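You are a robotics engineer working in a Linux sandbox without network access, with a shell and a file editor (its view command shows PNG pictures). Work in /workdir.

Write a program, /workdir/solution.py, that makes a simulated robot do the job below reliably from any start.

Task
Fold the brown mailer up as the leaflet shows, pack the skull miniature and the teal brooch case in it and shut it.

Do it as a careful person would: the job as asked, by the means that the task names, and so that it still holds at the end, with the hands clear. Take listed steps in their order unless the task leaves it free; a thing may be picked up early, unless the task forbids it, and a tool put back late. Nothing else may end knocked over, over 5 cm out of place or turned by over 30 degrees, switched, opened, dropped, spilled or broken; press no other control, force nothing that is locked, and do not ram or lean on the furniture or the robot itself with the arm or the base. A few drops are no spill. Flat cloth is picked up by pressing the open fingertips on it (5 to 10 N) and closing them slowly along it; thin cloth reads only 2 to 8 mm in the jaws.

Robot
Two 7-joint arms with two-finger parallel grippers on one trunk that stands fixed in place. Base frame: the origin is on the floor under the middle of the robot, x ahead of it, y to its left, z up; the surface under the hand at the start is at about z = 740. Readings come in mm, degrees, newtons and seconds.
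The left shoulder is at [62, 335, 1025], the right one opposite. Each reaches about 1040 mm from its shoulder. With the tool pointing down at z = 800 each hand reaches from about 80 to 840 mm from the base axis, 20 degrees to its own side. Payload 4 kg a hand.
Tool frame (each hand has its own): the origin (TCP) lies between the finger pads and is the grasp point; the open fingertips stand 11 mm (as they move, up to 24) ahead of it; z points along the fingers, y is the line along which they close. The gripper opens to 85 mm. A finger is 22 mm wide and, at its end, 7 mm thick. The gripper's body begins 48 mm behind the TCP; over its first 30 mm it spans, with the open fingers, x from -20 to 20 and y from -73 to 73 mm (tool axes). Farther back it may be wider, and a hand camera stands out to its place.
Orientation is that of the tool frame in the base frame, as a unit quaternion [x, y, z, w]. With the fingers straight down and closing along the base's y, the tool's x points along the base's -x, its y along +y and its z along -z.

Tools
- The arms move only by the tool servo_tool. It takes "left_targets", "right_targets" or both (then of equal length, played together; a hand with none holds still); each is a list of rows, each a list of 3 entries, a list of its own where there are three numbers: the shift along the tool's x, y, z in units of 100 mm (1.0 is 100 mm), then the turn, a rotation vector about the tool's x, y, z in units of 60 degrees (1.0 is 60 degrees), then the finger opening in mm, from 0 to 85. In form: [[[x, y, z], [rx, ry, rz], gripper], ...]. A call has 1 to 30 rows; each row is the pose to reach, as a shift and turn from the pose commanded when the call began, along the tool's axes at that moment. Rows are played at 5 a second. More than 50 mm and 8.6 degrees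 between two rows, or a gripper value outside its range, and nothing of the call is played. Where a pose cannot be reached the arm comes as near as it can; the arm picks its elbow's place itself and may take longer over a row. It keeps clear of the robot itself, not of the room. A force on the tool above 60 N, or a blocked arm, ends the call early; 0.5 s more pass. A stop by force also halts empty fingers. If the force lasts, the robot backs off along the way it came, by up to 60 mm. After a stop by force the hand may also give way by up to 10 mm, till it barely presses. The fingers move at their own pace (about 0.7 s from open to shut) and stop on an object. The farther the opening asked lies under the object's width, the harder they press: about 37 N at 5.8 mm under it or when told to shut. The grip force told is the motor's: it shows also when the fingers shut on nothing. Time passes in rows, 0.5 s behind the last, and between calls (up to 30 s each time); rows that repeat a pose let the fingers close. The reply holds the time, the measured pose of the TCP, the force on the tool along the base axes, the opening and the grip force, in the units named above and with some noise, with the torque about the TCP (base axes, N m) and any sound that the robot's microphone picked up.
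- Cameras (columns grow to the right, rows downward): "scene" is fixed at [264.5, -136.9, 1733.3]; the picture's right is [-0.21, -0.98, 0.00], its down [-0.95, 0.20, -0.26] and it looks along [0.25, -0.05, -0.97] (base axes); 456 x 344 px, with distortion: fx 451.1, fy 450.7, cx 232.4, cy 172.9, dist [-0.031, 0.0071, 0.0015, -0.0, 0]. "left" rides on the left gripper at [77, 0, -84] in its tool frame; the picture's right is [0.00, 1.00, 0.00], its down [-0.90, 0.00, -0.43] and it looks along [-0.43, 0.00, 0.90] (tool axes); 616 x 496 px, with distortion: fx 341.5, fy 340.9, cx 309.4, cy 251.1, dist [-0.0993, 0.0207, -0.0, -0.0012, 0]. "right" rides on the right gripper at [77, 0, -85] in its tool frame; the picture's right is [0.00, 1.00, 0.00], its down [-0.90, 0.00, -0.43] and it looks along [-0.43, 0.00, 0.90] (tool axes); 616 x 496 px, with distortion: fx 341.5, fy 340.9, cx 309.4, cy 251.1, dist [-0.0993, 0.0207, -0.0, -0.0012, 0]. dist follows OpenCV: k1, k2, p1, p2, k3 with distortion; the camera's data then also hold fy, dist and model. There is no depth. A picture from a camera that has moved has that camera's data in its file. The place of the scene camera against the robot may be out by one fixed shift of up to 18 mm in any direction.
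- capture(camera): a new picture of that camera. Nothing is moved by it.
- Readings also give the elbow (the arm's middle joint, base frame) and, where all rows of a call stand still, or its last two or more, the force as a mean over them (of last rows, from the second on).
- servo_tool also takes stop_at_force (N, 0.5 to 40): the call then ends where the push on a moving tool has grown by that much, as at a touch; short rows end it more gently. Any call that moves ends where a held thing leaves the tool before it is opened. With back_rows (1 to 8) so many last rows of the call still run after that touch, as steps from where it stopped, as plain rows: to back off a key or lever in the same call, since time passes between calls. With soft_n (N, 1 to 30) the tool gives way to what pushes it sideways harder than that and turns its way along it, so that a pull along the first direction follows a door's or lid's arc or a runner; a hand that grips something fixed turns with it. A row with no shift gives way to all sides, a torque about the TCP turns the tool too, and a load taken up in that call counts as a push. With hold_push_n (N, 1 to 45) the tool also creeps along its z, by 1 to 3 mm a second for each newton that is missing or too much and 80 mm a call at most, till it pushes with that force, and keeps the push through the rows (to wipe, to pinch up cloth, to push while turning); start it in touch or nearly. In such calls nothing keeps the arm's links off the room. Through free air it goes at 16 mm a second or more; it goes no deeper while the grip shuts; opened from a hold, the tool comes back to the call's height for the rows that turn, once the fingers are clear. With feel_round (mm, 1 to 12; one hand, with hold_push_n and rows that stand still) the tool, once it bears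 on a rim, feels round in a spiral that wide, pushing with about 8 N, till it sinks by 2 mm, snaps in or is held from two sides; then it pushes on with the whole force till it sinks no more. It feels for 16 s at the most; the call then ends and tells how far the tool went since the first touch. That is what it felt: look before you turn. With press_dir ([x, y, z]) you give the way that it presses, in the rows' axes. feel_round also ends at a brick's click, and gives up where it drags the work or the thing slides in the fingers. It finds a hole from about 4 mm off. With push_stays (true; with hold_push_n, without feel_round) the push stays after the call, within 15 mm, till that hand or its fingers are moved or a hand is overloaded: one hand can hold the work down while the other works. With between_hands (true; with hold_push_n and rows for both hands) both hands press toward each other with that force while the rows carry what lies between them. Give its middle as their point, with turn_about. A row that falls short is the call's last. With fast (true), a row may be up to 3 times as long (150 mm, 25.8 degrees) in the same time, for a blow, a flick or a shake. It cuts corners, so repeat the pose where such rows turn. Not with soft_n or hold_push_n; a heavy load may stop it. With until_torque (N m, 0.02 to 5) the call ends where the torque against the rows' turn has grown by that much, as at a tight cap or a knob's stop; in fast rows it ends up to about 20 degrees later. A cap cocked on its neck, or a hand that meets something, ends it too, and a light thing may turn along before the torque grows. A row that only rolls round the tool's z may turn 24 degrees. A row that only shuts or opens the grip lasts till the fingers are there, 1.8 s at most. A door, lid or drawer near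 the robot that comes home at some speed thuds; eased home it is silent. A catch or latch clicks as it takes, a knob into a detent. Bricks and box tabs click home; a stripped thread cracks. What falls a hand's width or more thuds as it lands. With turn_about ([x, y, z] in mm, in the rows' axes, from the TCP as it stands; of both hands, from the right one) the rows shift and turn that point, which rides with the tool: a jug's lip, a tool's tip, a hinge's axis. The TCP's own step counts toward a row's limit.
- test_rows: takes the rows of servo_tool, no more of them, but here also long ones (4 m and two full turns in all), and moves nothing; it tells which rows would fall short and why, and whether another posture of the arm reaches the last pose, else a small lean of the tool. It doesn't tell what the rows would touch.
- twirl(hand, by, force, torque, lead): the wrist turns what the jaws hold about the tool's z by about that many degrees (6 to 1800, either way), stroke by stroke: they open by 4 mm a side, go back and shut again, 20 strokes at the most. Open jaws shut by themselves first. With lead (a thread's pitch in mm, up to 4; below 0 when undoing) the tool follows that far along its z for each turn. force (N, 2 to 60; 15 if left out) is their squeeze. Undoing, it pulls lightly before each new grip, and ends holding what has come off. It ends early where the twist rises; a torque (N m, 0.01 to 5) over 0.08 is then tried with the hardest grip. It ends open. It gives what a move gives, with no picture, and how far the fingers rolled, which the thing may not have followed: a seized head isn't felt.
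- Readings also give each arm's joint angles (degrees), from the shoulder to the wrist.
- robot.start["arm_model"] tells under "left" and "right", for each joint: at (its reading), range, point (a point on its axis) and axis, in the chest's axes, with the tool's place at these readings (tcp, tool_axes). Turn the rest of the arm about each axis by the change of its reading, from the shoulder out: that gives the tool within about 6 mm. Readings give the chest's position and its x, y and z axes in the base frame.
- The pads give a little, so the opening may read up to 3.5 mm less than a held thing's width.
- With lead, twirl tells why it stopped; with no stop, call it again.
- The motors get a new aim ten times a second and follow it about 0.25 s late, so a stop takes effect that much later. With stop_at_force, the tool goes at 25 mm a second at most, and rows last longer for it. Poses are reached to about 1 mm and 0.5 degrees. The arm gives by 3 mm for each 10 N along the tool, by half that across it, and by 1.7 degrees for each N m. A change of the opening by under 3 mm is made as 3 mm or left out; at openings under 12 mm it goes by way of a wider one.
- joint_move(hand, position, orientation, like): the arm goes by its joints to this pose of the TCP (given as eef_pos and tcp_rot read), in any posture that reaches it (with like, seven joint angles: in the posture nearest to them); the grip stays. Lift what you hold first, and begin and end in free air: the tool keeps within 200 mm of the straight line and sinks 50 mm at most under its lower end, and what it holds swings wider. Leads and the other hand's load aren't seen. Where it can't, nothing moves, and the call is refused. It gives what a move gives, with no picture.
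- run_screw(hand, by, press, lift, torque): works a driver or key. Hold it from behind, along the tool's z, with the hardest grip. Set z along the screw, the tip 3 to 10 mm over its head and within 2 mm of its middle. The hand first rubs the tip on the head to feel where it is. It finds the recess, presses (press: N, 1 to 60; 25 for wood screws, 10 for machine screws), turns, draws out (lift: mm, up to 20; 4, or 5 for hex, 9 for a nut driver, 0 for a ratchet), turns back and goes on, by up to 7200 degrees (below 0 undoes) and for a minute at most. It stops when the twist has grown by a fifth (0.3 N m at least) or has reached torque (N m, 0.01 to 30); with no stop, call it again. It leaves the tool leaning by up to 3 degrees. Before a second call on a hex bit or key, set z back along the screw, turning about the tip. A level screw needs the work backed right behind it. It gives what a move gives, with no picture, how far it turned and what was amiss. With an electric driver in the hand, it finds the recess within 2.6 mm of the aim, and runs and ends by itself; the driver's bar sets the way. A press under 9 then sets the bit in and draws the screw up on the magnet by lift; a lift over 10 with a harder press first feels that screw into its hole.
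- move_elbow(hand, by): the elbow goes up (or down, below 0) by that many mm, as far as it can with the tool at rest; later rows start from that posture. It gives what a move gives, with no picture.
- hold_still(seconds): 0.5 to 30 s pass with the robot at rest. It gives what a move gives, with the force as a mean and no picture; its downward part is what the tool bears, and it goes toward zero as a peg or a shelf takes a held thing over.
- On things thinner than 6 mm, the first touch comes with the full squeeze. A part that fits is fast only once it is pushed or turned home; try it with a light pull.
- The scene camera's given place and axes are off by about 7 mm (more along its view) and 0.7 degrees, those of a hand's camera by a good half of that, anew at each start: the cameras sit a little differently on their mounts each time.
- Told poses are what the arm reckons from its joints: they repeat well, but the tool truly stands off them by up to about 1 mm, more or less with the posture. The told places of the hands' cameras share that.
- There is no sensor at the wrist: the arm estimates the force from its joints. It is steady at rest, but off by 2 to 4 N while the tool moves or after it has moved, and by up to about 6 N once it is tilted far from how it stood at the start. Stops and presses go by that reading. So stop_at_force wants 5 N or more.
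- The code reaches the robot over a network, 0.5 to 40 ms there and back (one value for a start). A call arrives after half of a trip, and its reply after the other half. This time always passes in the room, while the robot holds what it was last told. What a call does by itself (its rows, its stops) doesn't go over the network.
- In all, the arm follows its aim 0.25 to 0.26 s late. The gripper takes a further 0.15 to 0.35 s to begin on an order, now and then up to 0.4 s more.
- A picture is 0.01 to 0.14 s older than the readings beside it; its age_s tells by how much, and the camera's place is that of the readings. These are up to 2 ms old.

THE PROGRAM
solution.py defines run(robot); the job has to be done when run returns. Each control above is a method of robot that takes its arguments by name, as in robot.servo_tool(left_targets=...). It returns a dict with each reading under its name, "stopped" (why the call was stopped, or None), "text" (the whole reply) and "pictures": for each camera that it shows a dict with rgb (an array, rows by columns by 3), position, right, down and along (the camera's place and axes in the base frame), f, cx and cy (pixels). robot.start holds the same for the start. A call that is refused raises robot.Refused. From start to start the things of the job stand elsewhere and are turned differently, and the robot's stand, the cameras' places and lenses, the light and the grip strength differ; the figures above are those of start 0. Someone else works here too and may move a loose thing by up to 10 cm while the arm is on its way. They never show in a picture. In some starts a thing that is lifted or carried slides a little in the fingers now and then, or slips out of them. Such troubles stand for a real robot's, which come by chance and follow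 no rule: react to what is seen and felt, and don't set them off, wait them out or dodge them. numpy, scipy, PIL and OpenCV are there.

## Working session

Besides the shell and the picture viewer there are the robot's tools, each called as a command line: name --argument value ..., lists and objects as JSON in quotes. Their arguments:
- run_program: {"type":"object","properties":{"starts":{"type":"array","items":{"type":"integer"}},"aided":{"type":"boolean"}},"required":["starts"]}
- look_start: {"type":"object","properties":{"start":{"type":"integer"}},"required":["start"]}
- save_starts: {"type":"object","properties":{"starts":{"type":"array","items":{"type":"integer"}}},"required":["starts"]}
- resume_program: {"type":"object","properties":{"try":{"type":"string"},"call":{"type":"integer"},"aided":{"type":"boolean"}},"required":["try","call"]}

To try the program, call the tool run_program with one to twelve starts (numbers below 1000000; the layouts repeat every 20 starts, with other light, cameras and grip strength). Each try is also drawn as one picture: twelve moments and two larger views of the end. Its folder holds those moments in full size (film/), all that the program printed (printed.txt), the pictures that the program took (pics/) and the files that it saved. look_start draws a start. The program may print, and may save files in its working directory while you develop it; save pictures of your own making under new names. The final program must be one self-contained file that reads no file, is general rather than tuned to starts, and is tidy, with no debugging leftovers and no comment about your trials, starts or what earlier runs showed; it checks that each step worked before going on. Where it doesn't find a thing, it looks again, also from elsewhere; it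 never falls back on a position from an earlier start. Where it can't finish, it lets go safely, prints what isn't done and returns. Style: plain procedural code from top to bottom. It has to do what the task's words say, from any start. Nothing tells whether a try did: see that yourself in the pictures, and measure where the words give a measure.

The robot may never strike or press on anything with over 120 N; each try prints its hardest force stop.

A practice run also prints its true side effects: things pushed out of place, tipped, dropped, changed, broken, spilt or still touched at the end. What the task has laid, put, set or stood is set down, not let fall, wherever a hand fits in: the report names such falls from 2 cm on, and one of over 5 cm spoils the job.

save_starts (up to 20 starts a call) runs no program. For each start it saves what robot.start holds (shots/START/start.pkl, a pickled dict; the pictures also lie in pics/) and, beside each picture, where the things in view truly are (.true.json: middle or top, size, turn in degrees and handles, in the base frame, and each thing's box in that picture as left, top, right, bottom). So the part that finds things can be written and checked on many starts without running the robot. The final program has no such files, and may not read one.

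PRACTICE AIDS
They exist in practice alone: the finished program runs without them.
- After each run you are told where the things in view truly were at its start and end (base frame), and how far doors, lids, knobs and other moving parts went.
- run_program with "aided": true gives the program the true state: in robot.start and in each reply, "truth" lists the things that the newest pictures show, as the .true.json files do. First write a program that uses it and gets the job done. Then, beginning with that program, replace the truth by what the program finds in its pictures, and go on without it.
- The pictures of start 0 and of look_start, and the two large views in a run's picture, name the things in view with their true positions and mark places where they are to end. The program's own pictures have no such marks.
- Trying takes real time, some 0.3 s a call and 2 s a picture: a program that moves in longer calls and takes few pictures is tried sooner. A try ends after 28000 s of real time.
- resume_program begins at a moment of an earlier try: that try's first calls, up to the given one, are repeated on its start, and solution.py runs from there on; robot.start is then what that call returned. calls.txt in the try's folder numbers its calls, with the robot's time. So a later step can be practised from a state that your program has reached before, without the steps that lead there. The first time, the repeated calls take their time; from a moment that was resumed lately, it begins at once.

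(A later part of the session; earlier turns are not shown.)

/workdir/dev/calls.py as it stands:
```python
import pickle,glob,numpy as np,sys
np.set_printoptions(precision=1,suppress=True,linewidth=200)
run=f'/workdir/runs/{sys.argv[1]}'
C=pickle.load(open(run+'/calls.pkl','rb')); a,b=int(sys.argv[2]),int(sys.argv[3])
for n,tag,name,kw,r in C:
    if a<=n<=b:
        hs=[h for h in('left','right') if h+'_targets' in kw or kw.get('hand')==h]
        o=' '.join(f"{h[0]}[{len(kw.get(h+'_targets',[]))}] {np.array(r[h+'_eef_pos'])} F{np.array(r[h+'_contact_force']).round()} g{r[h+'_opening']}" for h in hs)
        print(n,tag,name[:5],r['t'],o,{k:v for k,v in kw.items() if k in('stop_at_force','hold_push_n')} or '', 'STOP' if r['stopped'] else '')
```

resume_program --try "060_start49" --call 253 --aided true

```text
start 49: the program ran to its end; ended at 820 s after 189 calls; force stops 1, the hardest at 63 N; side effects: skull miniature was let fall 5 cm into its place; picture: runs/063_start49/film.png
truly, at the start (base frame, mm): brown mailer middle [534.0, 51.0, 741.0], turned -64.0 degrees; skull miniature middle [509.0, -217.0, 748.0], turned -139.0 degrees; brown mailer inside top [538.0, 53.0, 743.0], turned -64.0 degrees; teal brooch case middle [616.0, -231.0, 748.0], turned 44.0 degrees; brown mailer left outer wall middle [485.0, 152.0, 741.0], turned to -0.0 degrees (shut 90.0, open 0.0); brown mailer left back ear middle [561.0, 178.0, 741.0], turned to 0.0 degrees (shut 90.0, open 0.0); brown mailer left wall top middle [471.0, 182.0, 741.0], turned to -0.0 degrees (shut 90.0, open 0.0); brown mailer left inner wall middle [457.0, 210.0, 741.0], turned to -0.0 degrees (shut 90.0, open 0.0); brown mailer back wall middle [607.0, 86.0, 741.0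], turned to -0.0 degrees (shut 90.0, open 0.0); brown mailer left front ear middle [418.0, 109.0, 741.0], turned to -0.0 degrees (shut 90.0, open 0.0); brown mailer left lid wing middle [637.0, 205.0, 741.0], turned to 0.0 degrees (shut 90.0, open 0.0); brown mailer front wall middle [462.0, 16.0, 741.0], turned to 0.0 degrees (shut 90.0, open 0.0); brown mailer lid middle [678.0, 121.0, 741.0], turned to -0.0 degrees (shut 90.0, open 0.0); brown mailer right back ear middle [650.0, -7.0, 741.0], turned to 0.0 degrees (shut 90.0, open 0.0); brown mailer right outer wall middle [583.0, -50.0, 741.0], turned to -0.0 degrees (shut 90.0, open 0.0); brown mailer tuck flap middle [745.0, 153.0, 741.0], turned to -0.0 degrees (shut 90.0, open 0.0)
truly, at the end (base frame, mm): brown mailer middle [512.0, 106.0, 741.0], turned -94.0 degrees; skull miniature middle [514.0, 59.0, 751.0], turned -95.0 degrees; brown mailer left wall top middle [517.0, 186.0, 800.0], turned to 90.3 degrees (shut 90.0, open 0.0); brown mailer left lid wing middle [514.0, 174.0, 787.0], turned to 99.7 degrees (shut 90.0, open 0.0); brown mailer right wall top middle [506.0, 26.0, 799.0], turned to 94.2 degrees (shut 90.0, open 0.0); brown mailer left outer wall middle [517.0, 189.0, 771.0], turned to 89.5 degrees (shut 90.0, open 0.0); brown mailer lid middle [512.0, 106.0, 807.0], turned to 79.9 degrees (shut 90.0, open 0.0); brown mailer right lid wing middle [505.0, 41.0, 787.0], turned to 107.7 degrees (shut 90.0, open 0.0); brown mailer tuck flap middle [463.0, 109.0, 789.0], turned to 98.3 degrees (shut 90.0, open 0.0); brown mailer right outer wall middle [506.0, 22.0, 771.0], turned to 89.5 degrees (shut 90.0, open 0.0); brown mailer front wall middle [460.0, 109.0, 770.0], turned to 89.6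 degrees (shut 90.0, open 0.0); brown mailer back wall middle [562.0, 102.0, 771.0], turned to 91.3 degrees (shut 90.0, open 0.0); press platen middle [598.0, 405.0, 761.0], turned 0.0 degrees; leaflet middle [772.0, -281.0, 873.0], turned -92.0 degrees; yellow painting block middle [500.0, 590.0, 749.0], turned -90.0 degrees
truly, parts that move: brown mailer left outer wall turns from 90 (shut) to 0 (open) degrees: -0 at the start, -0 to 89.5 on the way, 89.5 at the end; brown mailer left back ear turns from 90 (shut) to 0 (open) degrees: 0 at the start, 0 to 89.4 on the way, 89.4 at the end; brown mailer left wall top turns from 90 (shut) to 0 (open) degrees: -0 at the start, -0 to 90.9 on the way, 90.3 at the end; brown mailer left inner wall turns from 90 (shut) to 0 (open) degrees: -0 at the start, -0 to 88.9 on the way, 88.9 at the end; brown mailer back wall turns from 90 (shut) to 0 (open) degrees: -0 at the start, -0 to 91.3 on the way, 91.3 at the end; brown mailer left front ear turns from 90 (shut) to 0 (open) degrees: -0 at the start, -0 to 89.4 on the way, 89.4 at the end; brown mailer left lid wing turns from 90 (shut) to 0 (open) degrees: 0 at the start, 0 to 172 on the way, 99.7 at the end; brown mailer front wall turns from 90 (shut) to 0 (open) degrees: 0 at the start, 0 to 90.2 on the way, 89.6 at the end
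check failed: pack the skull miniature
check failed: pack the skull miniature
check failed: pack the skull miniature
Trouble: the fingers missed the wing
check failed: shut the lid
check failed: shut the lid
check failed: shut the lid
Not done: shut the lid.
```

```bash
cd /workdir; grep -v " 55 0" runs/063*/log.txt | cut -c1-200
```

```text
== pack the skull miniature call 0 t 480.6 clock 1
      4 skull 260 1.39 0.83 [ 505.  -265.5   89. ] [ 1.   2.5 -1. ]
      7 skull 30 1.53 [ 504.5 -267.    89. ] [ 0.5  1.  -1. ]
      9 skull 30 1.23 [ 504.3 -266.7   90. ] [0.3 1.3 0. ]
      picked 13 True 49.9
DROPPED 190 32 {'name': 'skull miniature', 'centre': [511.0, -109.0, 748.0], 'size': [50.0, 75.0, 17.0], 'yaw': -90.0, 'tilt': 0, 'foot_top_z': [740.0, 757.0]}
  FAILED 23
      27 skull 260 0.61 0.40 None ([511.0, -109.0, 748.0], -90.0)
      29 skull 260 0.61 0.34 1.37 [ 511. -106.   89.] [ 0.  3. -1.]
      32 skull 30 1.47 [ 511.5 -107.    90. ] [0.5 2.  0. ]
      34 skull 30 0.98 [ 510.8 -106.5   90. ] [-0.2  2.5  0. ]
      picked 38 True 49.9
DROPPED 122 12 {'name': 'skull miniature', 'centre': [512.0, -41.0, 748.0], 'size': [50.0, 75.0, 17.0], 'yaw': -91.0, 'tilt': 0, 'foot_top_z': [740.0, 757.0]}
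  FAILED 48
      52 skull 260 0.53 0.66 None ([512.0, -41.0, 748.0], -91.0)
      54 skull 260 0.53 0.66 1.32 [512.  -39.5  88. ] [ 0.   1.5 -1. ]
      picked 60 False 0.0
  FAILED 60
      64 skull 260 0.71 0.31 None ([513.0, -99.0, 748.0], -92.0)
      66 skull 260 0.71 0.32 1.41 [513.5 -97.   88. ] [0.5 2.  0. ]
      69 skull 30 1.44 [513.5 -98.   88. ] [0.5 1.  0. ]
      71 skull 30 0.90 [512.5 -97.5  88. ] [-0.5  1.5  0. ]
      picked 75 True 49.9
      in hand 78 [-3.5 -0.8 16.6] tilt 14 yaw -92.0
  ! 79 ['stops so far: 1, the hardest at 63 N']
  ! 80 ['stops so far: 1, the hardest at 63 N']
  ! 81 ['stops so far: 1, the hardest at 63 N']
  ! 82 ['stops so far: 1, the hardest at 63 N']
  ! 83 ['stops so far: 1, the hardest at 63 N']
      84 skull 55 1.70 [517.1  53.1  86. ] [ 0.1  1.1 -1. ]
== bend the flaps of the lid call 84 t 578.1 clock 155
  ! 85 ['stops so far: 1, the hardest at 63 N']
  ! 86 ['stops so far: 1, the hardest at 63 N']
  ! 87 ['stops so far: 1, the hardest at 63 N']
  ! 88 ['stops so far: 1, the hardest at 63 N']
  ! 89 ['stops so far: 1, the hardest at 63 N']
  ! 90 ['stops so far: 1, the hardest at 63 N']
  ! 91 ['stops so far: 1, the hardest at 63 N']
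  ! 92 ['stops so far: 1, the hardest at 63 N']
  TROUBLE 92 the fingers missed the wing
  ! 93 ['stops so far: 1, the hardest at 63 N']
  ! 94 ['stops so far: 1, the hardest at 63 N']
  ! 95 ['stops so far: 1, the hardest at 63 N']
  ! 96 ['stops so far: 1, the hardest at 63 N']
  ! 97 ['stops so far: 1, the hardest at 63 N']
  ! 98 ['stops so far: 1, the hardest at 63 N']
  ! 99 ['stops so far: 1, the hardest at 63 N']
    100 [511.5 104.8 -91.7] [-0.5  2.8 -0.7] [46, 91] 
  ! 101 ['stops so far: 1, the hardest at 63 N']
  ! 102 ['stops so far: 1, the hardest at 63 N']
  ! 103 ['stops so far: 1, the hardest at 63 N']
  ! 104 ['stops so far: 1, the hardest at 63 N']
  ! 105 ['stops so far: 1, the hardest at 63 N']
  ! 106 ['stops so far: 1, the hardest at 63 N']
  ! 107 ['stops so far: 1, the hardest at 63 N']
  ! 108 ['stops so far: 1, the hardest at 63 N']
  ! 109 ['stops so far: 1, the hardest at 63 N']
  ! 110 ['stops so far: 1, the hardest at 63 N']
  ! 111 ['stops so far: 1, the hardest at 63 N']
  ! 112 ['stops so far: 1, the hardest at 63 N']
  ! 113 ['stops so far: 1, the hardest at 63 N']
  ! 114 ['stops so far: 1, the hardest at 63 N']
  ! 115 ['stops so far: 1, the hardest at 63 N']
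  ! 116 ['stops so far: 1, the hardest at 63 N']
  ! 117 ['stops so far: 1, the hardest at 63 N']
  ! 118 ['stops so far: 1, the hardest at 63 N']
  ! 119 ['stops so far: 1, the hardest at 63 N']
  ! 120 ['stops so far: 1, the hardest at 63 N']
  ! 121 ['stops so far: 1, the hardest at 63 N']
  ! 122 ['stops so far: 1, the hardest at 63 N']
  ! 123 ['stops so far: 1, the hardest at 63 N']
  ! 125 ['stops so far: 1, the hardest at 63 N']
    126 [510.8 109.2 -94. ] [ 0.8  2.2 -1. ] [205, 208] L=-4/-1 TF=50/48
== shut the lid call 126 t 676.0 clock 317
  ! 127 ['stops so far: 1, the hardest at 63 N']
  ! 128 ['stops so far: 1, the hardest at 63 N']
  ! 129 ['stops so far: 1, the hardest at 63 N']
  ! 130 ['stops so far: 1, the hardest at 63 N']
  ! 131 ['stops so far: 1, the hardest at 63 N']
  ! 132 ['stops so far: 1, the hardest at 63 N']
    133 [509.9 108.3 -93.3] [-0.1  1.3 -0.3] [89, 85] 
  ! 134 ['stops so far: 1, the hardest at 63 N']
  ! 135 ['stops so far: 1, the hardest at 63 N']
  ! 136 ['stops so far: 1, the hardest at 63 N']
  ! 137 ['stops so far: 1, the hardest at 63 N']
  ! 138 ['stops so far: 1, the hardest at 63 N']
  ! 139 ['stops so far: 1, the hardest at 63 N']
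  ! 140 ['stops so far: 1, the hardest at 63 N']
  ! 141 ['stops so far: 1, the hardest at 63 N']
  ! 142 ['stops so far: 1, the hardest at 63 N']
  ! 143 ['stops so far: 1, the hardest at 63 N']
  ! 144 ['stops so far: 1, the hardest at 63 N']
  ! 145 ['stops so far: 1, the hardest at 63 N']
  ! 147 ['stops so far: 1, the hardest at 63 N']
    148 [511.7 108.3 -94.2] [ 1.7  2.3 -0.2] [211, 208] L=84/79 TF=96/99
  FAILED 148
  ! 149 ['stops so far: 1, the hardest at 63 N']
  ! 150 ['stops so far: 1, the hardest at 63 N']
  ! 151 ['stops so far: 1, the hardest at 63 N']
  ! 152 ['stops so far: 1, the hardest at 63 N']
  ! 153 ['stops so far: 1, the hardest at 63 N']
  ! 154 ['stops so far: 1, the hardest at 63 N']
    155 [511.3 107.4 -93.7] [0.3 1.4 0.3] [93, 92] 
  ! 156 ['stops so far: 1, the hardest at 63 N']
  ! 157 ['stops so far: 1, the hardest at 63 N']
  ! 158 ['stops so far: 1, the hardest at 63 N']
  ! 159 ['stops so far: 1, the hardest at 63 N']
  ! 160 ['stops so far: 1, the hardest at 63 N']
  ! 161 ['stops so far: 1, the hardest at 63 N']
  ! 162 ['stops so far: 1, the hardest at 63 N']
  ! 163 ['stops so far: 1, the hardest at 63 N']
  ! 165 ['stops so far: 1, the hardest at 63 N']
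    166 [512.5 108.9 -93.9] [1.5 2.9 0.1] [215, 217] L=80/80 TF=100/98
  FAILED 166
  ! 167 ['stops so far: 1, the hardest at 63 N']
  ! 168 ['stops so far: 1, the hardest at 63 N']
  ! 169 ['stops so far: 1, the hardest at 63 N']
  ! 170 ['stops so far: 1, the hardest at 63 N']
  ! 171 ['stops so far: 1, the hardest at 63 N']
  ! 172 ['stops so far: 1, the hardest at 63 N']
    173 [512.  107.7 -93.6] [1.  0.7 0.4] [94, 94] 
  ! 174 ['stops so far: 1, the hardest at 63 N']
  ! 175 ['stops so far: 1, the hardest at 63 N']
  ! 176 ['stops so far: 1, the hardest at 63 N']
  ! 177 ['stops so far: 1, the hardest at 63 N']
  ! 178 ['stops so far: 1, the hardest at 63 N']
  ! 179 ['stops so far: 1, the hardest at 63 N']
  ! 180 ['stops so far: 1, the hardest at 63 N']
  ! 182 ['stops so far: 1, the hardest at 63 N']
    183 [513.1 108.2 -94.4] [ 1.1  2.2 -0.4] [212, 212] L=80/80 TF=100/98
  FAILED 183
  ! 184 ['stops so far: 1, the hardest at 63 N']
  ! 185 ['stops so far: 1, the hardest at 63 N']
  ! 186 ['stops so far: 1, the hardest at 63 N']
  ! 187 ['stops so far: 1, the hardest at 63 N']
  ! 188 ['stops so far: 1, the hardest at 63 N']
  ! 189 ['stops so far: 1, the hardest at 63 N']
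end t 820.4 clock 519
```

```bash
cd /workdir && ls runs | tail -8 && wc -l src/*.py && python dev/calls.py 063_start49 70 86
```

```text
060_start49
060_start53
060_start54
060_start56
060_start57
061_start49
062_start49
063_start49
  342 src/1_motion.py
  249 src/2_vision.py
   46 src/2b_items.py
  364 src/3_steps.py
  370 src/4_job.py
 1371 total
70 pack the skull miniature servo 563.1 r[2] [ 509.1 -100.2  806.6] F[-1. -1.  1.] g85.0  
72 pack the skull miniature servo 564.5 r[1] [507.7 -99.8 784.8] F[-2.  0. -1.] g72.5  
73 pack the skull miniature servo 565.8 r[1] [ 507.4 -100.2  763.7] F[-2.  2.  0.] g72.5 {'stop_at_force': 10} 
74 pack the skull miniature servo 567.8 r[2] [507.1 -99.9 764.1] F[-2.  1.  1.] g49.9  
75 pack the skull miniature servo 568.7 r[1] [ 507.9 -100.3  788.7] F[-1. -0. -0.] g49.9  
76 pack the skull miniature servo 570.6 r[7] [510.5  67.5 842.5] F[-1. -1.  1.] g49.9  
77 pack the skull miniature servo 571.9 r[4] [510.7  58.8 815. ] F[-10.   5.  55.] g49.9  
79 pack the skull miniature servo 573.1 r[4] [512.   59.5 816.2] F[-3. -1.  6.] g49.9 {'stop_at_force': 12} STOP
80 pack the skull miniature servo 574.2 r[2] [512.   59.5 814. ] F[-2. -1.  2.] g57.3  
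81 pack the skull miniature servo 575.3 r[2] [506.5  66.2 842.7] F[-1.  0.  1.] g57.3  
82 pack the skull miniature servo 576.0 r[1] [510.6  70.1 857.9] F[-1. -1.  1.] g57.3  
83 pack the skull miniature servo 578.1 r[8] [500.1  61.1 908.5] F[-2.  0.  0.] g85.0  
85 bend the flaps of the lid servo 582.2 l[17] [458.1 147.9 841.9] F[ 3. -1.  1.] g35.9  
86 bend the flaps of the lid servo 583.5 l[3] [461.4 138.1 787.1] F[ 2.  0. -0.] g35.9  
```

```bash
cd /workdir && cat src/1_motion.py
```

```text
"""Fold the brown mailer, pack the skull miniature and the brooch case in it and shut it.

Lengths are in mm and angles in degrees. The mailer's own frame has its origin under the middle of
the floor panel, u to the right, v toward the lid and w up. A pose is (TCP, tool axes, opening) in
the base frame.
"""
import re
from itertools import takewhile
from types import SimpleNamespace

import cv2
import numpy as np
from numpy import interp
from numpy.lib.stride_tricks import sliding_window_view
from scipy.optimize import least_squares
from scipy.spatial.transform import Rotation

U, V, UP = np.eye(3)
SIDE = {'left': -1, 'right': 1}
OTHER = {'left': 'right', 'right': 'left'}
SQUARE = -90.0      # turn of the mailer with its front wall toward the robot
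WRIST = 310.0       # from the TCP back to the wrist joint
CARD = 2.8          # thickness of the card
DEPTH = 51.5        # from the middle of the floor to the front and back creases

S = SimpleNamespace()


class Trouble(Exception):
    """A step did not work."""


# ---------------------------------------------------------------- geometry

def unit(vector):
    vector = np.array(vector, float)
    return vector / np.linalg.norm(vector)


def sin(angle):
    return np.sin(np.radians(angle))


def cos(angle):
    return np.cos(np.radians(angle))


def wrap(angle, period=360):
    return (angle + period / 2) % period - period / 2


def span(first, last, step):
    return np.linspace(first, last, int(abs(last - first) / step) + 2)


def turn(axis, angle):
    x, y, z = axis
    cross = np.array([[0, -z, y], [z, 0, -x], [-y, x, 0]])
    return np.eye(3) + sin(angle) * cross + (1 - cos(angle)) * cross @ cross


def set_frame(x, y, yaw):
    """Say where the mailer's frame lies."""
    S.place = np.array([x, y, yaw], float)
    S.origin = np.array([x, y, S.table])
    S.axes = turn(UP, yaw)


def to_base(point):
    return S.origin + S.axes @ np.array(point, float)


def lean(du, dv):
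    """Direction of the fingers when the hand leans toward u and v by these angles."""
    return unit([-np.tan(np.radians(du)), -np.tan(np.radians(dv)), -1])


def tool_axes(z, camera):
    y = unit(np.cross(z, camera))
    return np.column_stack([np.cross(y, unit(z)), y, unit(z)])


def tip_length(opening):
    """How far the fingertips stand ahead of the TCP."""
    return np.sqrt(57.5 ** 2 - (37 - (85.4 - opening) / 2) ** 2) - 33


def hand(point, z, camera, opening=0, offset=(0, 0, 0)):
    """Pose with the middle of the fingertips (plus an offset in tool axes) at a point."""
    axes = S.axes @ tool_axes(z, camera)
    return to_base(point) - axes @ (np.array(offset) + tip_length(opening) * UP), axes, opening


def leading(point, z, camera, toward):
    """Pose with the edge of the shut fingertips that faces `toward` at a point."""
    way = tool_axes(z, camera).T @ toward
    offset = 11 * np.sign(way[0]) * U if abs(way[0]) > abs(way[1]) else 7 * np.sign(way[1]) * V
    return hand(point, z, camera, 0, offset)


def against(point, normal, z, camera):
    """Pose whose shut fingertips lie against a plane, on the side of its normal."""
    way = np.abs(tool_axes(z, camera).T @ normal)
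    return hand(point + normal * (11 * way[0] + 7 * way[1]), z, camera)


def shifted(pose, by, opening=None):
    return pose[0] + S.axes @ np.array(by, float), pose[1], pose[2] if opening is None else opening


def turned(pose, point, axis, angle):
    rotation, middle = turn(S.axes @ axis, angle), to_base(point)
    return middle + rotation @ (pose[0] - middle), rotation @ pose[1], pose[2]


def step_count(a, b, mm, degrees):
    angle = np.degrees(Rotation.from_matrix(a[1].T @ b[1]).magnitude())
    return max(1, int(np.ceil(max(np.linalg.norm(b[0] - a[0]) / mm, angle / degrees))))


def steps_between(a, b, count):
    twist = Rotation.from_matrix(a[1].T @ b[1]).as_rotvec()
    return [(a[0] + (b[0] - a[0]) * f, a[1] @ Rotation.from_rotvec(twist * f).as_matrix(),
             a[2] + (b[2] - a[2]) * f) for f in np.arange(1, count + 1) / count]


# ---------------------------------------------------------------- moving the arms

def measured(h):
    axes = Rotation.from_quat(S.reply[h + '_tcp_rot']).as_matrix()
    return np.array(S.reply[h + '_eef_pos'], float), axes, S.aim[h][2]


def fingertips(h):
    position, axes, _ = measured(h)
    return position + axes[:, 2] * tip_length(min(85, S.reply[h + '_opening']))


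def play(rows, options):
    """One servo call. Keeps track of the commanded poses and of the clicks heard."""
    targets = {}
    for h, poses in rows.items():
        start, axes, _ = S.aim[h]
        targets[h + '_targets'] = [
            [(axes.T @ (p - start) / 100).tolist(),
             (Rotation.from_matrix(axes.T @ r).as_rotvec(degrees=True) / 60).tolist(),
             float(np.clip(g, 0, 85))] for p, r, g in poses]
    S.reply = S.robot.servo_tool(**targets, **options)
    S.clicks += bool(re.search(r'heard:.*click', S.reply['text']))
    for h, poses in rows.items():
        # A held push shifts the commanded pose, which is known again only when the hand is off the work.
        pushed = S.pushing[h] or 'hold_push_n' in options
        S.pushing[h] = pushed and np.linalg.norm(poses[-1][0] - S.aim[h][0]) < 30
        S.aim[h] = poses[-1]
        if pushed or 'out of reach' in S.reply['text']:
            S.aim[h] = measured(h)
    if S.reply['stopped']:
        S.aim = {h: measured(h) for h in SIDE}


def move(ways, mm=40, degrees=8, loosely=False, **options):
    """Lead one or both hands through their waypoints. True if a touch that was asked for ended it."""
    last, rows = dict(S.aim), {h: [] for h in ways}
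    for i in range(max(map(len, ways.values()))):
        goal = {h: way[min(i, len(way) - 1)] for h, way in ways.items()}
        count = max(step_count(last[h], goal[h], mm, degrees) for h in ways)
        for h in ways:
            rows[h] += steps_between(last[h], goal[h], count)
        last = goal
    total, done = len(rows[next(iter(ways))]), 0
    while done < total:
        end = done + 1
        while end < min(total, done + 30) and all(
                Rotation.from_matrix(S.aim[h][1].T @ rows[h][end][1]).magnitude() < 2.8 for h in ways):
            end += 1
        play({h: rows[h][done:end] for h in ways}, options)
        stopped = str(S.reply['stopped'] or '')
        if 'held thing' in stopped:
            row = re.search(r'row (\d+)', S.reply['text'])
            done += max(0, int(row.group(1)) - 2) if row else 0
            return move({h: rows[h][done:] for h in ways}, mm, degrees, loosely, **options)
        if 'out of reach' in S.reply['text']:
            if loosely:
                return False
            raise Trouble('a pose is out of reach')
        if stopped and 'stop_at_force' in options:
            return True
        if stopped:
            raise Trouble('the arm was stopped: ' + stopped)
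        done = end
    return False


def jaws(h, opening):
    move({h: [(*S.aim[h][:2], opening)] * 2})


def pressing_down(h, force):
    return dict(hold_push_n=force, press_dir=(S.aim[h][1].T @ -UP).tolist())


def hold_down(h, pose, force):
    """Feel down to what lies at the height of this pose, and keep pressing on it."""
    move({h: [shifted(pose, 7 * UP)]}, mm=25)
    if not move({h: [shifted(pose, -8 * UP)]}, mm=2, stop_at_force=6):
        raise Trouble('the fingers found nothing to press on')
    move({h: [S.aim[h]] * 5}, push_stays=True, **pressing_down(h, force))
    if measured(h)[0][2] > pose[0][2] + 8:
        raise Trouble('the card does not lie flat under the fingers')


# ---------------------------------------------------------------- choosing the arm's posture

def forward(arm, joints):
    """Tool place, tool axes, and each joint's axis and point."""
    rotation, shift = np.eye(3), S.chest
    axes, points = np.empty((7, 3)), np.empty((7, 3))
    for i in range(7):
        axes[i], points[i] = rotation @ arm['axis'][i], rotation @ arm['point'][i] + shift
        rotation = rotation @ turn(unit(arm['axis'][i]), joints[i] - arm['at'][i])
        shift = points[i] - rotation @ arm['point'][i]
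    return rotation @ arm['tcp'] + shift, rotation @ arm['tool_axes'].T, axes, points


def inverse(arm, pose, joints, swivel=None):
    """Joint angles near the given ones that reach a pose, and the elbow's place; else None."""
    for _ in range(25 if swivel is None else 60):
        position, rotation, axes, points = forward(arm, joints)
        error = np.r_[(pose[0] - position) / 300, Rotation.from_matrix(pose[1] @ rotation.T).as_rotvec()]
        jacobian = np.vstack([np.cross(axes, position - points).T / 300, axes.T])
        if swivel is not None:
            jacobian = np.vstack([jacobian, np.eye(7)[2]])
            error = np.r_[error, np.radians(swivel - joints[2])]
        if error @ error < 1e-4:
            return joints, points[3]
        damped = jacobian @ jacobian.T + 1e-3 * np.eye(len(error))
        change = np.degrees(jacobian.T @ np.linalg.solve(damped, error))
        joints = joints + change * min(1, 25 / np.abs(change).max())
    return None


def merit(h, joints, path):
    """How well the arm follows a path from these joint angles: 20 is best, under 0 it fails."""
    arm, last = S.arms[h], path[0]
    limit = min(-400, S.lane - 470) if h == 'right' else -np.inf
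    worst = 20
    for a, b in zip(path, path[1:]):
        for pose in steps_between(a, b, step_count(a, b, 25, 7)):
            if step_count(last, pose, 20, 6) == 1:
                continue
            last, found = pose, inverse(arm, pose, joints)
            if found is None:
                return -np.inf
            joints, elbow = found
            room = np.minimum(joints - arm['range'][:, 0], arm['range'][:, 1] - joints).min()
            worst = min(worst, room, 12 + (elbow[1] - limit) / 3, 12 + (560 - elbow[1]) / 5,
                        12 + (elbow[2] - 1130) / 5, 12 + (np.hypot(*elbow[:2]) - 130) / 6)
    return worst


def postures(h, pose):
    """The different sets of joint angles, elbow up, that reach a pose."""
    found = []
    for swivel in (-45, -30, -15, 0, 15, 30, 45):
        for wrist in ((0, 60), (90, 60), (-90, 60), (0, -60)):
            result = inverse(S.arms[h], pose, np.array([20., 45, swivel, 85, *wrist, 0]), swivel)
            if result is not None:
                joints = wrap(result[0])
                if joints[1] > 0 and all(np.abs(joints - other).max() > 3 for other in found):
                    found.append(joints)
    return found


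def raised(pose):
    """The pose, lifted over everything that stands at the work."""
    return np.r_[pose[0][:2], max(pose[0][2], S.table + S.headroom)], pose[1], pose[2]


def waiting_pose(h, axes, opening):
    """The hand, so turned, high up on its own side of the work."""
    wrist = np.array([450, S.lane - SIDE[h] * 290, S.table + 560])
    return wrist + WRIST * axes[:, 2], axes, opening


def withdraw(h):
    """Take a free hand up and out to its own side, as far as the arm goes with ease."""
    here, (place, axes, opening) = raised(S.aim[h]), waiting_pose(h, *S.aim[h][1:])
    if np.linalg.norm(place - S.aim[h][0]) > 5:
        joints = np.array(S.reply[h + '_joint angles'])
        goals = [(place + f * (here[0] - place) * (1, 1, 0), axes, opening) for f in (0, 0.25, 0.5, 0.75)]
        goal = max(goals, key=lambda g: min(3, merit(h, joints, [S.aim[h], here, g])))
        move({h: [here, goal]}, mm=48, loosely=True)


def easiest(h, poses):
    """The first of these poses that the arm reaches with ease as it stands, else the least hard."""
    joints = np.array(S.reply[h + '_joint angles'])
    return max(poses, key=lambda pose: min(13, merit(h, joints, [S.aim[h], raised(S.aim[h]), raised(pose), pose])))


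def approach(h, path):
    """Bring a free hand to a path's start, from above, in a posture that can follow all of it."""
    now, above = np.array(S.reply[h + '_joint angles']), raised(path[0])
    here = raised(S.aim[h])
    routes = [[here, above]]
    if step_count(here, above, np.inf, 100) > 1:
        routes += [[here, (here[0], turn(UP, roll) @ here[1], here[2]), above] for roll in (110, -110)]
    direct, route = max(((merit(h, now, [S.aim[h]] + r + path), r) for r in routes), key=lambda m: m[0])
    if direct < 12:
        waiting = waiting_pose(h, above[1], S.aim[h][2])
        choices = [(min(15, merit(h, q, [waiting, above] + path)) - 0.012 * np.abs(q - now).max(), q)
                   for q in postures(h, waiting)]
        best, posture = max(choices, key=lambda m: m[0], default=(-np.inf, None))
        if max(best, direct) < -10:
            raise Trouble('the arm has no posture for the next step')
        if best > direct + 2:
            withdraw(h)
            change_posture(h, waiting, posture)
            route = [above]
    move({h: route + path[:1]}, mm=48)


def change_posture(h, pose, joints):
    """Go to other joint angles in stages so short that the elbow has no reason to swing out."""
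    now = np.array(S.reply[h + '_joint angles'])
    stages = np.linspace(now, joints, int(np.abs(joints - now)[:6].max() / 65) + 2)[1:-1]
    stages[:, 5] = np.copysign(np.maximum(np.abs(stages[:, 5]), 15), stages[:, 5])
    for goal, like in [(forward(S.arms[h], q), q) for q in stages] + [(pose, joints)]:
        for _ in range(3):
            try:
                S.reply = S.robot.joint_move(hand=h, position=goal[0].tolist(), like=like.tolist(),
                                             orientation=Rotation.from_matrix(goal[1]).as_quat().tolist())
            except S.robot.Refused:
                continue
            S.aim[h] = measured(h)
            if 'held thing' not in str(S.reply['stopped']):
                break
        if S.reply['stopped']:
            break
    if step_count(S.aim[h], pose, 5, 3) > 1:
        raise Trouble('the arm did not reach its posture')
    S.aim[h] = pose
```

```bash
cd /workdir && cat src/3_steps.py
```

```text
# ---------------------------------------------------------------- folding

def plan_slide(goal):
    """The next stretch of the flat blank's way, and the two notches (u, v) that steer it."""
    def about_middle(place, sign):
        return np.r_[place[:2] + sign * (turn(UP, place[2]) @ (52 * V))[:2], place[2]]

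    def spread(pair, place):
        return abs((turn(UP, place[2]) @ np.r_[np.subtract(*pair), 0])[1])

    first = about_middle(S.place, 1)
    way = about_middle(goal, 1) - first
    way[2] = wrap(way[2])
    if abs(way[2]) < 3 + min(7, abs(way[0]) / 4):
        pairs = [[(u, np.copysign(52.5, -way[0])) for u in (-125.5, 125.5)]]
    else:
        s = np.sign(way[2])
        pairs = [[(-125.5 * s, 52.5), (125.5 * s, -52.5)], [(67 * s, 208.9), (-125.5 * s, -52.5)]]
        way[0] += interp(abs(way[2]), [25, 50, 60], [0, 30, -25])
        way[2] = np.clip(way[2], -50, 50)
        way[:2] *= min(1, 1.2 * abs(way[2]) / max(1, np.linalg.norm(way[:2])))
    count = int(np.abs(way / (15, 15, 5)).max()) + 2
    route = [about_middle(place, -1) for place in np.linspace(first, first + way, count)]
    pair = max(pairs, key=lambda p: min(230, *(spread(p, place) for place in route)) - 500 * (spread(p, S.place) < 130))
    return list(takewhile(lambda place: spread(pair, place) > 130, route)), pair


def slide_blank(route, notches):
    """Steer the blank over the table between two fingertips set in its notches."""
    def in_notch(place, notch, camera, gap=0.0):
        axes = turn(UP, place[2])
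        point = np.r_[place[:2], S.table] + axes @ (*notch, 0)
        tool = tool_axes([interp(point[0], [680, 740], [0, 0.14]), 0, -1], camera)
        for normal, extra in (*zip((axes[:, :2] * np.sign(notch)).T, (gap, gap)), (UP, 0)):
            point = point + normal * (np.abs(tool.T @ normal) @ (11, 7, 0) + extra)
        return point - tool[:, 2] * tip_length(0), tool, 0

    ways = {}
    notches = sorted(notches, key=lambda notch: in_notch(route[0], notch, U)[0][1])
    for h, notch in zip(('right', 'left'), notches):
        camera = -SIDE[h] * U
        beside = in_notch(route[0], notch, camera, 6)
        way = [beside] + [in_notch(place, notch, camera) for place in route]
        approach(h, [shifted(beside, 25 * UP)] + way)
        move({h: [shifted(beside, 5 * UP)]})
        height = -0.5
        if move({h: [shifted(beside, -5 * UP)]}, mm=2, stop_at_force=6):
            height = np.clip(measured(h)[0][2] - beside[0][2] - 0.5, -1.5, 0.5)
        away = in_notch(route[-1], notch, camera, 4)
        ways[h] = [shifted(pose, height * UP) for pose in way] + [shifted(away, 3 * UP), shifted(away, 40 * UP)]
    move({h: way[:2] for h, way in ways.items()}, mm=4)
    move({h: way[2:] for h, way in ways.items()}, mm=10)
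    set_frame(*route[-1][:2], wrap(route[-1][2]))


def on_wall(v, angle, u, r):
    """Point on the outer face of the front (v = -1) or back (v = 1) wall, r from its crease."""
    return np.array([u, v * (DEPTH + r * cos(angle) + 1.4 * sin(angle)),
                     1.4 + r * sin(angle) - 1.4 * cos(angle)])


def way_round_edge():
    """Down past the edge of the front wall, where that overhangs the table."""
    return [leading((33, v, w), lean(-12, tilt), -V, V) for v, w, tilt in ((-128, 50, -22), (-124, -19, -30))]


def start_back_wall():
    """Hold the back wall down and lift the rest of the blank by its overhanging front edge."""
    def under(angle, r, crease):
        point = on_wall(-1, angle, interp(angle, [10, 70], [30, 50]), r) + (DEPTH + crease) * V
        z = lean(interp(angle, [10, 70], [-20, 15]), interp(angle, [15, 80], [-46, -5]))
        return leading(point, z, -V, V)

    hold = hand((-40, 82, CARD), lean(-6, 20), V, 40)
    approach('left', [shifted(hold, 80 * UP), hold])
    hold_down('left', hold, 20)
    way_in = way_round_edge() + [under(-22, 48, -DEPTH)]
    lift = [under(a, 146, DEPTH) for a in span(-1, 105, 5)]
    way_out = [under(a, 146, DEPTH) for a in span(105, 35, 9)] + [under(35, 200, DEPTH)]
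    way_out.append(hand((170, -50, 190), lean(10, -10), -V))
    approach('right', way_in + lift + way_out)
    move({'right': way_in})
    move({'right': lift}, mm=14)
    move({'right': way_out}, mm=25)
    move({'left': [shifted(S.aim['left'], (0, 10, 40)), shifted(S.aim['left'], (-30, 0, 160))]}, mm=25)
    S.headroom = 250
    set_frame(*S.place + (15, -6, 0))


def hold_flap():
    """Tip the floor down on the table again by its right flap, and hold it there."""
    z = lean(14, 0)
    tip = [hand((176, DEPTH - 60 * cos(a), CARD + 7 + 60 * sin(a)), z, U) for a in span(60, 0, 6)]
    hold = hand((176, 0, CARD), z, U, 54)
    approach('right', [shifted(tip[0], 40 * UP)] + tip + [hold])
    move({'right': tip}, mm=8)
    jaws('right', 54)
    hold_down('right', hold, 20)


def crease_back_wall():
    """Fold the back wall right over and press it, so that it springs back to upright."""
    def behind(angle):
        point = on_wall(1, angle, interp(angle, [105, 130], [-95, -10]), interp(angle, [105, 130], [113, 56]))
        return leading(point, lean(interp(angle, [95, 130], [-48, -4]), 0), V, -V)

    way_in = [hand((-190, 160, 70), lean(-48, 0), V), behind(20)]
    fold = [behind(a) for a in span(20, 145, 5)]
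    approach('left', way_in + fold)
    move({'left': way_in})
    move({'left': fold}, mm=14)
    move({'left': [shifted(S.aim['left'], -10 * min(1, k / 14) * V) for k in range(1, 25)]},
         **pressing_down('left', 45))
    move({'left': [behind(a) for a in span(157, 85, 8)] + [hand((-190, 130, 130), lean(-48, 0), V)]}, mm=20)


def crease_front_wall():
    """The same for the front wall, which overhangs the table's edge."""
    def before(angle, r):
        z = lean(interp(angle, [10, 90], [-15, 25]), interp(angle, [20, 80], [-45, -4]))
        return leading(on_wall(-1, angle, interp(angle, [20, 90], [35, 55]), r), z, -V, V)

    z = lean(0, -13)
    hold = hand((-55, 18, CARD), z, -V, 70)
    way_in = [hand((-55, -60, 70), z, -V, 70), hand((-55, 8, 45), z, -V, 70), shifted(hold, 35 * UP)]
    approach('left', way_in + [hold])
    move({'left': way_in})
    hold_down('left', hold, 25)
    way_in = [hand((100, -160, 150), lean(0, -10), -V)] + way_round_edge() + [before(-20, 50)]
    fold = [before(a, interp(a, [90, 135], [49, 53])) for a in span(-20, 145, 7)]
    way_out = [before(a, 52) for a in (160, 140, 120, 100, 80)] + [before(80, 90), hand((190, -60, 170), -UP, -V)]
    approach('right', way_in + fold + way_out)
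    move({'right': way_in})
    move({'right': fold}, mm=10)
    move({'right': [shifted(S.aim['right'], 9 * min(1, k / 12) * V) for k in range(1, 20)]},
         **pressing_down('right', 45))
    move({'right': way_out})
    move({'left': [shifted(S.aim['left'], (0, -22, 75)), shifted(S.aim['left'], (-110, -70, 130))]})


def front_grip(h, w, opening):
    return hand((50 * SIDE[h], -DEPTH, w), lean(12 * SIDE[h], 0), SIDE[h] * U, opening)


def hold_front(h):
    """Pinch the front wall, to keep the mailer still for the other hand."""
    if S.holder == h and S.reply[h + '_opening'] > CARD / 3:
        return
    release_front()
    way = [shifted(front_grip(h, 80, 36), (10 * SIDE[h], -4, 0)), front_grip(h, 25, 36)]
    approach(h, way)
    move({h: way})
    move({h: [front_grip(h, 25, 0)] * 4}, mm=6)
    if S.reply[h + '_opening'] < CARD / 3:
        raise Trouble('the fingers missed the front wall')
    S.holder, S.angles['front wall'] = h, 90


def release_front():
    h, S.holder = S.holder, None
    if h:
        jaws(h, 30)
        move({h: [shifted(S.aim[h], (8 * SIDE[h], 0, 60)), shifted(S.aim[h], (120 * SIDE[h], -20, 150))]})


def push_back(goal):
    """Carry the mailer by its front wall from the table's edge to where it is finished."""
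    hold_front('right')
    move({'right': [front_grip('right', 28, 0)]})
    set_frame(*goal)
    move({'right': [front_grip('right', 28, 0), front_grip('right', 25, 0)]}, mm=15)


def ear_sweep(s, v):
    """Shut fingers take an ear from behind and fold it flat against its wall."""
    z = lean(55 * s, 9) if v > 0 else lean(35 * s, -6)
    path = [hand((101 * s, 105 * v, 24), z, -V), hand((101 * s, 92 * v, 24), z, -V)]
    for b in span(-12, 174, 10):
        if v > 0:
            z = lean(s * interp(b, [30, 70, 110], [55, 46, 28]), interp(b, [-12, 30, 70, 110], [9, 0, -15, -28]))
            height = interp(b, [40, 105, 150], [21, 28, 17])     # rising lifts the ear over the slot
        else:
            z = lean(s * interp(b, [0, 60], [35, 22]), interp(b, [100, 160], [-6, 2]))
            height = 23
        along, outward = s * cos(b) * U - v * sin(b) * V, s * sin(b) * U + v * cos(b) * V
        crease = np.array([80 * s, DEPTH * v, 1.4 + height])
        path.append(against(crease + interp(b, [-12, 10, 60], [30, 35, 32]) * along + 1.4 * outward, outward, z, -V))
    return path


def fold_ears(h):
    s = SIDE[h]
    back, front = ear_sweep(s, 1), ear_sweep(s, -1)
    way_in = [shifted(back[0], (70 * s, -20, 110)), shifted(back[0], (45 * s, 0, 35)), back[0]]
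    across = [shifted(back[-1], -28 * V), hand((42 * s, -2, 22), lean(22 * s, -20), -V),
              hand((60 * s, -25, 100), lean(22 * s, -15), -V), shifted(front[0], (20 * s, 0, 80)), front[0]]
    way_out = [shifted(front[-1], (-8 * s, 14, 0)), hand((42 * s, -16, 30), lean(15 * s, -4), -V),
               hand((50 * s, -25, 95), lean(15 * s, -6), -V), hand((170 * s, -40, 130), lean(25 * s, -6), -V)]
    approach(h, way_in + back + across + front + way_out)
    move({h: way_in})
    move({h: back}, mm=10)
    move({h: across})
    move({h: front}, mm=10)
    move({h: way_out})


def raise_back_wall(h):
    """Push the back wall a little past upright, by the lid's wing."""
    s = SIDE[h]
    push = [against(on_wall(1, a, 92 * s, 113), sin(a) * V - cos(a) * UP, lean(52 * s, 15), -V)
            for a in span(68, 97, 5)]
    way_in = [shifted(push[0], (80 * s, 10, 0)), push[0]]
    approach(h, way_in + push)
    move({h: way_in})
    move({h: push}, mm=10)
    move({h: push[::-1] + way_in[:1]})


def roll_side(h, creased):
    """Raise a side wall and roll it over the ears. The other hand tips the mailer to let a finger under."""
    s, holder = SIDE[h], OTHER[h]

    def finger(which, point, tilt, opening, back=0):
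        """Pose with the inner (1) or outer (-1) fingertip at a point (u, w)."""
        z = lean(s * tilt, 0)
        inward = np.sign(tool_axes(z, -V)[:, 1] @ (-s * U))
        return hand((s * point[0], -7, point[1]), z, -V, opening, which * inward * (opening / 2 + back) * V)

    def on_flap(crease, angle, r):
        return np.add(crease, (r * cos(angle) + 1.4 * sin(angle), r * sin(angle) - 1.4 * cos(angle)))

    if creased:
        up = [finger(-1, on_flap((83.2, 1.4), a, interp(a, [60, 88], [48, 55])), 55, 0) for a in span(20, 88, 5)]
        over = [finger(-1, (85, w), tilt, opening)
                for w, tilt, opening in ((56, 55, 20), (53, 55, 40), (51, 50, 52), (49, 15, 52))]
    else:
        up = [finger(1, on_flap((83.2, 1.4 + interp(a, [0, 20], [10, 0])), a, 103), interp(a, [30, 88], [48, 25]), 0, 7)
              for a in span(5, 88, 5)]
        over = [finger(1, on_flap((83.2, 59.5), 90 + a, 45), interp(a, [0, 80], [25, 3]), interp(a, [0, 80], [0, 62]), 7)
                for a in span(7, 90, 7)]
    for a in span(6.6, 66, 7):
        point = on_flap((76.3, 59.5), 180 + a, interp(a, [0, 50], [38, 50]))
        over.append(finger(1, point, interp(a, [0, 45], [3, 0]), 84.6 + interp(a, [0, 45, 66], [16, 6, 1]) - point[0]))
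    beside = shifted(up[0], (35 * s, 0, 4))
    approach(h, [shifted(beside, 60 * UP), beside] + up + over)

    level, pivot = S.aim[holder], 205 if h == 'right' else 85
    tipped = turned(level, (-s * pivot, 0, 0), V, -s * np.degrees(42 / (pivot + 200)))
    move({h: [beside], holder: [level if creased else shifted(tipped, -UP)]}, mm=15)
    move({h: [up[0]]}, mm=15)
    move({holder: [level]}, mm=8)
    move({h: up}, mm=12)
    move({h: over}, mm=8)


def seat_tab(h):
    """Squeeze the rolled wall shut, wipe its tab down into the slot and press it home. True if it clicked."""
    def astride(u, w, opening):
        return hand((SIDE[h] * u, -7, w), -UP, -V, opening)

    clicks = S.clicks
    for w, grip in ((15, 7), (17, 5), (12, 7)):
        squeeze = [astride(84.6 - max(g, 9.7) / 2, w, g) for g in (24, 24, 20, 20, 16, 16, 12, 12, *[grip] * 5)]
        move({h: squeeze})
        move({h: [astride(79.8, 4, grip)] * 3}, mm=2)
        move({h: [astride(80, 7, 13)] * 3})
        if S.clicks > clicks:
            break
    move({h: [astride(80, 7, 34)] * 2 + [astride(80, 75, 34), astride(78, 72, 0)]})
    jaws(h, 0)
    move({h: [astride(78, 52, 0)]}, mm=2)
    move({h: [astride(78, 85, 0), shifted(astride(170, 120, 0), -23 * V)]})
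    return S.clicks > clicks


# ---------------------------------------------------------------- shutting

def crease_wing(h):
    """Fold a wing against the lid; the jaws end shut on both."""
    s = SIDE[h]
    z = lean(72 * s, 0)
    forward_finger = np.sign(tool_axes(z, UP)[:, 1] @ -V)
    fold = []
    for b in span(-15, 165, 10):
        u = 71.5 + 37 * cos(b) + 1.4 * sin(b) + interp(b, [0, 60, 120, 160], [-6, 3, 3, 0])
        v = DEPTH - 37 * sin(b) + 1.4 * cos(b)
        opening = interp(b, [-15, 60], [30, 48]) if b < 90 else interp(b, [140, 165], [58, 55]) - v
        offset = forward_finger * (opening / 2 + interp(b, [75, 105], [7, 0])) * V
        fold.append(hand((s * u, v, 119), z, UP, opening, offset))
    way_in = [shifted(fold[0], (90 * s, 15, 20)), shifted(fold[0], 12 * V), fold[0]]
    approach(h, way_in + fold)
    move({h: way_in})
    move({h: fold + [hand((36 * s, 50, 119), z, UP)] * 3}, mm=10)
    if S.reply[h + '_opening'] < 1.6 * CARD:
        raise Trouble('the fingers missed the wing')


def release_wing(h):
    s = SIDE[h]
    z = lean(72 * s, 0)
    move({h: [hand((40 * s, 42, 119), z, UP, 40), hand((85 * s, 38, 119), z, UP, 48)]}, mm=10)
    move({h: [hand((200 * s, 38, 160), z, UP, 48)]})


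def crease_tuck_flap(h):
    s = SIDE[h]
    fold = []
    for a in span(-15, 112, 10):
        normal = cos(a) * V + sin(a) * UP
        point = np.array([25 * s, DEPTH - 35 * sin(a), 158.8 + 35 * cos(a)]) + 1.4 * normal
        fold.append(against(point, normal, lean(8 * s, 0), -V))
    way_in = [shifted(fold[0], (40 * s, -20, 70)), shifted(fold[0], (0, 10, 50)), fold[0]]
    way_out = [shifted(fold[-1], (0, -20, 20)), shifted(fold[-1], (30 * s, -35, 90))]
    approach(h, way_in + fold + way_out)
    move({h: way_in})
    move({h: fold}, mm=10)
    move({h: way_out})


def hold_side(h):
    """Press on top of a side wall from outside, clear of the lid's way."""
    s = SIDE[h]
    hold = hand((82 * s, 0, 61), lean(80 * s, 0), UP, 60, -11 * U)
    approach(h, [shifted(hold, (90 * s, 0, 90)), hold])
    move({h: [shifted(hold, 35 * UP)]})
    hold_down(h, hold, 22)


def lid_points(lid, flap, on_lid, on_flap):
    """Points on the outside of the lid and of the tuck flap, so far from the crease between them."""
    along = [np.array([0, -sin(a), cos(a)]) for a in (lid, lid + flap)]
    outward = [np.array([0, cos(a), sin(a)]) for a in (lid, lid + flap)]
    crease = np.array([0, DEPTH, 59.4]) + 99.4 * along[0]
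    return crease - on_lid * along[0] + 1.4 * outward[0], crease + on_flap * along[1] + 1.4 * outward[1]


def shut_lid(h):
    """With one finger on the lid and one on the tuck flap, bend the flap in and lower the lid.

    True if nothing kept the fingers from going all the way down.
    """
    def pinch(lid, flap, on_lid, on_flap):
        rear, front = lid_points(lid, flap, on_lid, on_flap)
        return hand((rear + front) / 2, np.cross(rear - front, U), camera, np.linalg.norm(rear - front))

    def press(lid, opening, tilt):
        across = turn(U, tilt) @ V
        return hand(lid_points(lid, 90, 26, 0)[0] - across * opening / 2, np.cross(across, U), camera, opening)

    camera = SIDE[h] * U
    lower = [hand(lid_points(a, interp(a, [0, 45], [62, 68]), 18, 35)[1] + 23 * V, -UP, camera, 46)
             for a in span(-10, 40, 5)]
    bend = [pinch(*row) for row in np.linspace((45, 68, 18, 35), (51, 112, 28, 27), 7)] + [pinch(54, 121, 28, 26)]
    enter = [pinch(*row) for row in np.linspace((58, 122, 28, 26), (70, 115, 28, 24), 4)]
    home = [press(73, 45, 10)] + [press(lid, 56, 0) for lid in (75, 80, 85, 90, 93)]
    approach(h, [shifted(lower[0], 30 * UP)] + lower + bend + enter + home)
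    move({h: lower}, mm=8)
    move({h: bend + bend[-1:] * 4}, mm=4)       # the jaws lag, and the flap must be bent before it meets the wall
    move({h: enter + home}, mm=4)
    down = measured(h)[0][2] < home[-1][0][2] + 4
    move({h: [shifted(S.aim[h], 100 * UP)]})
    return down
```

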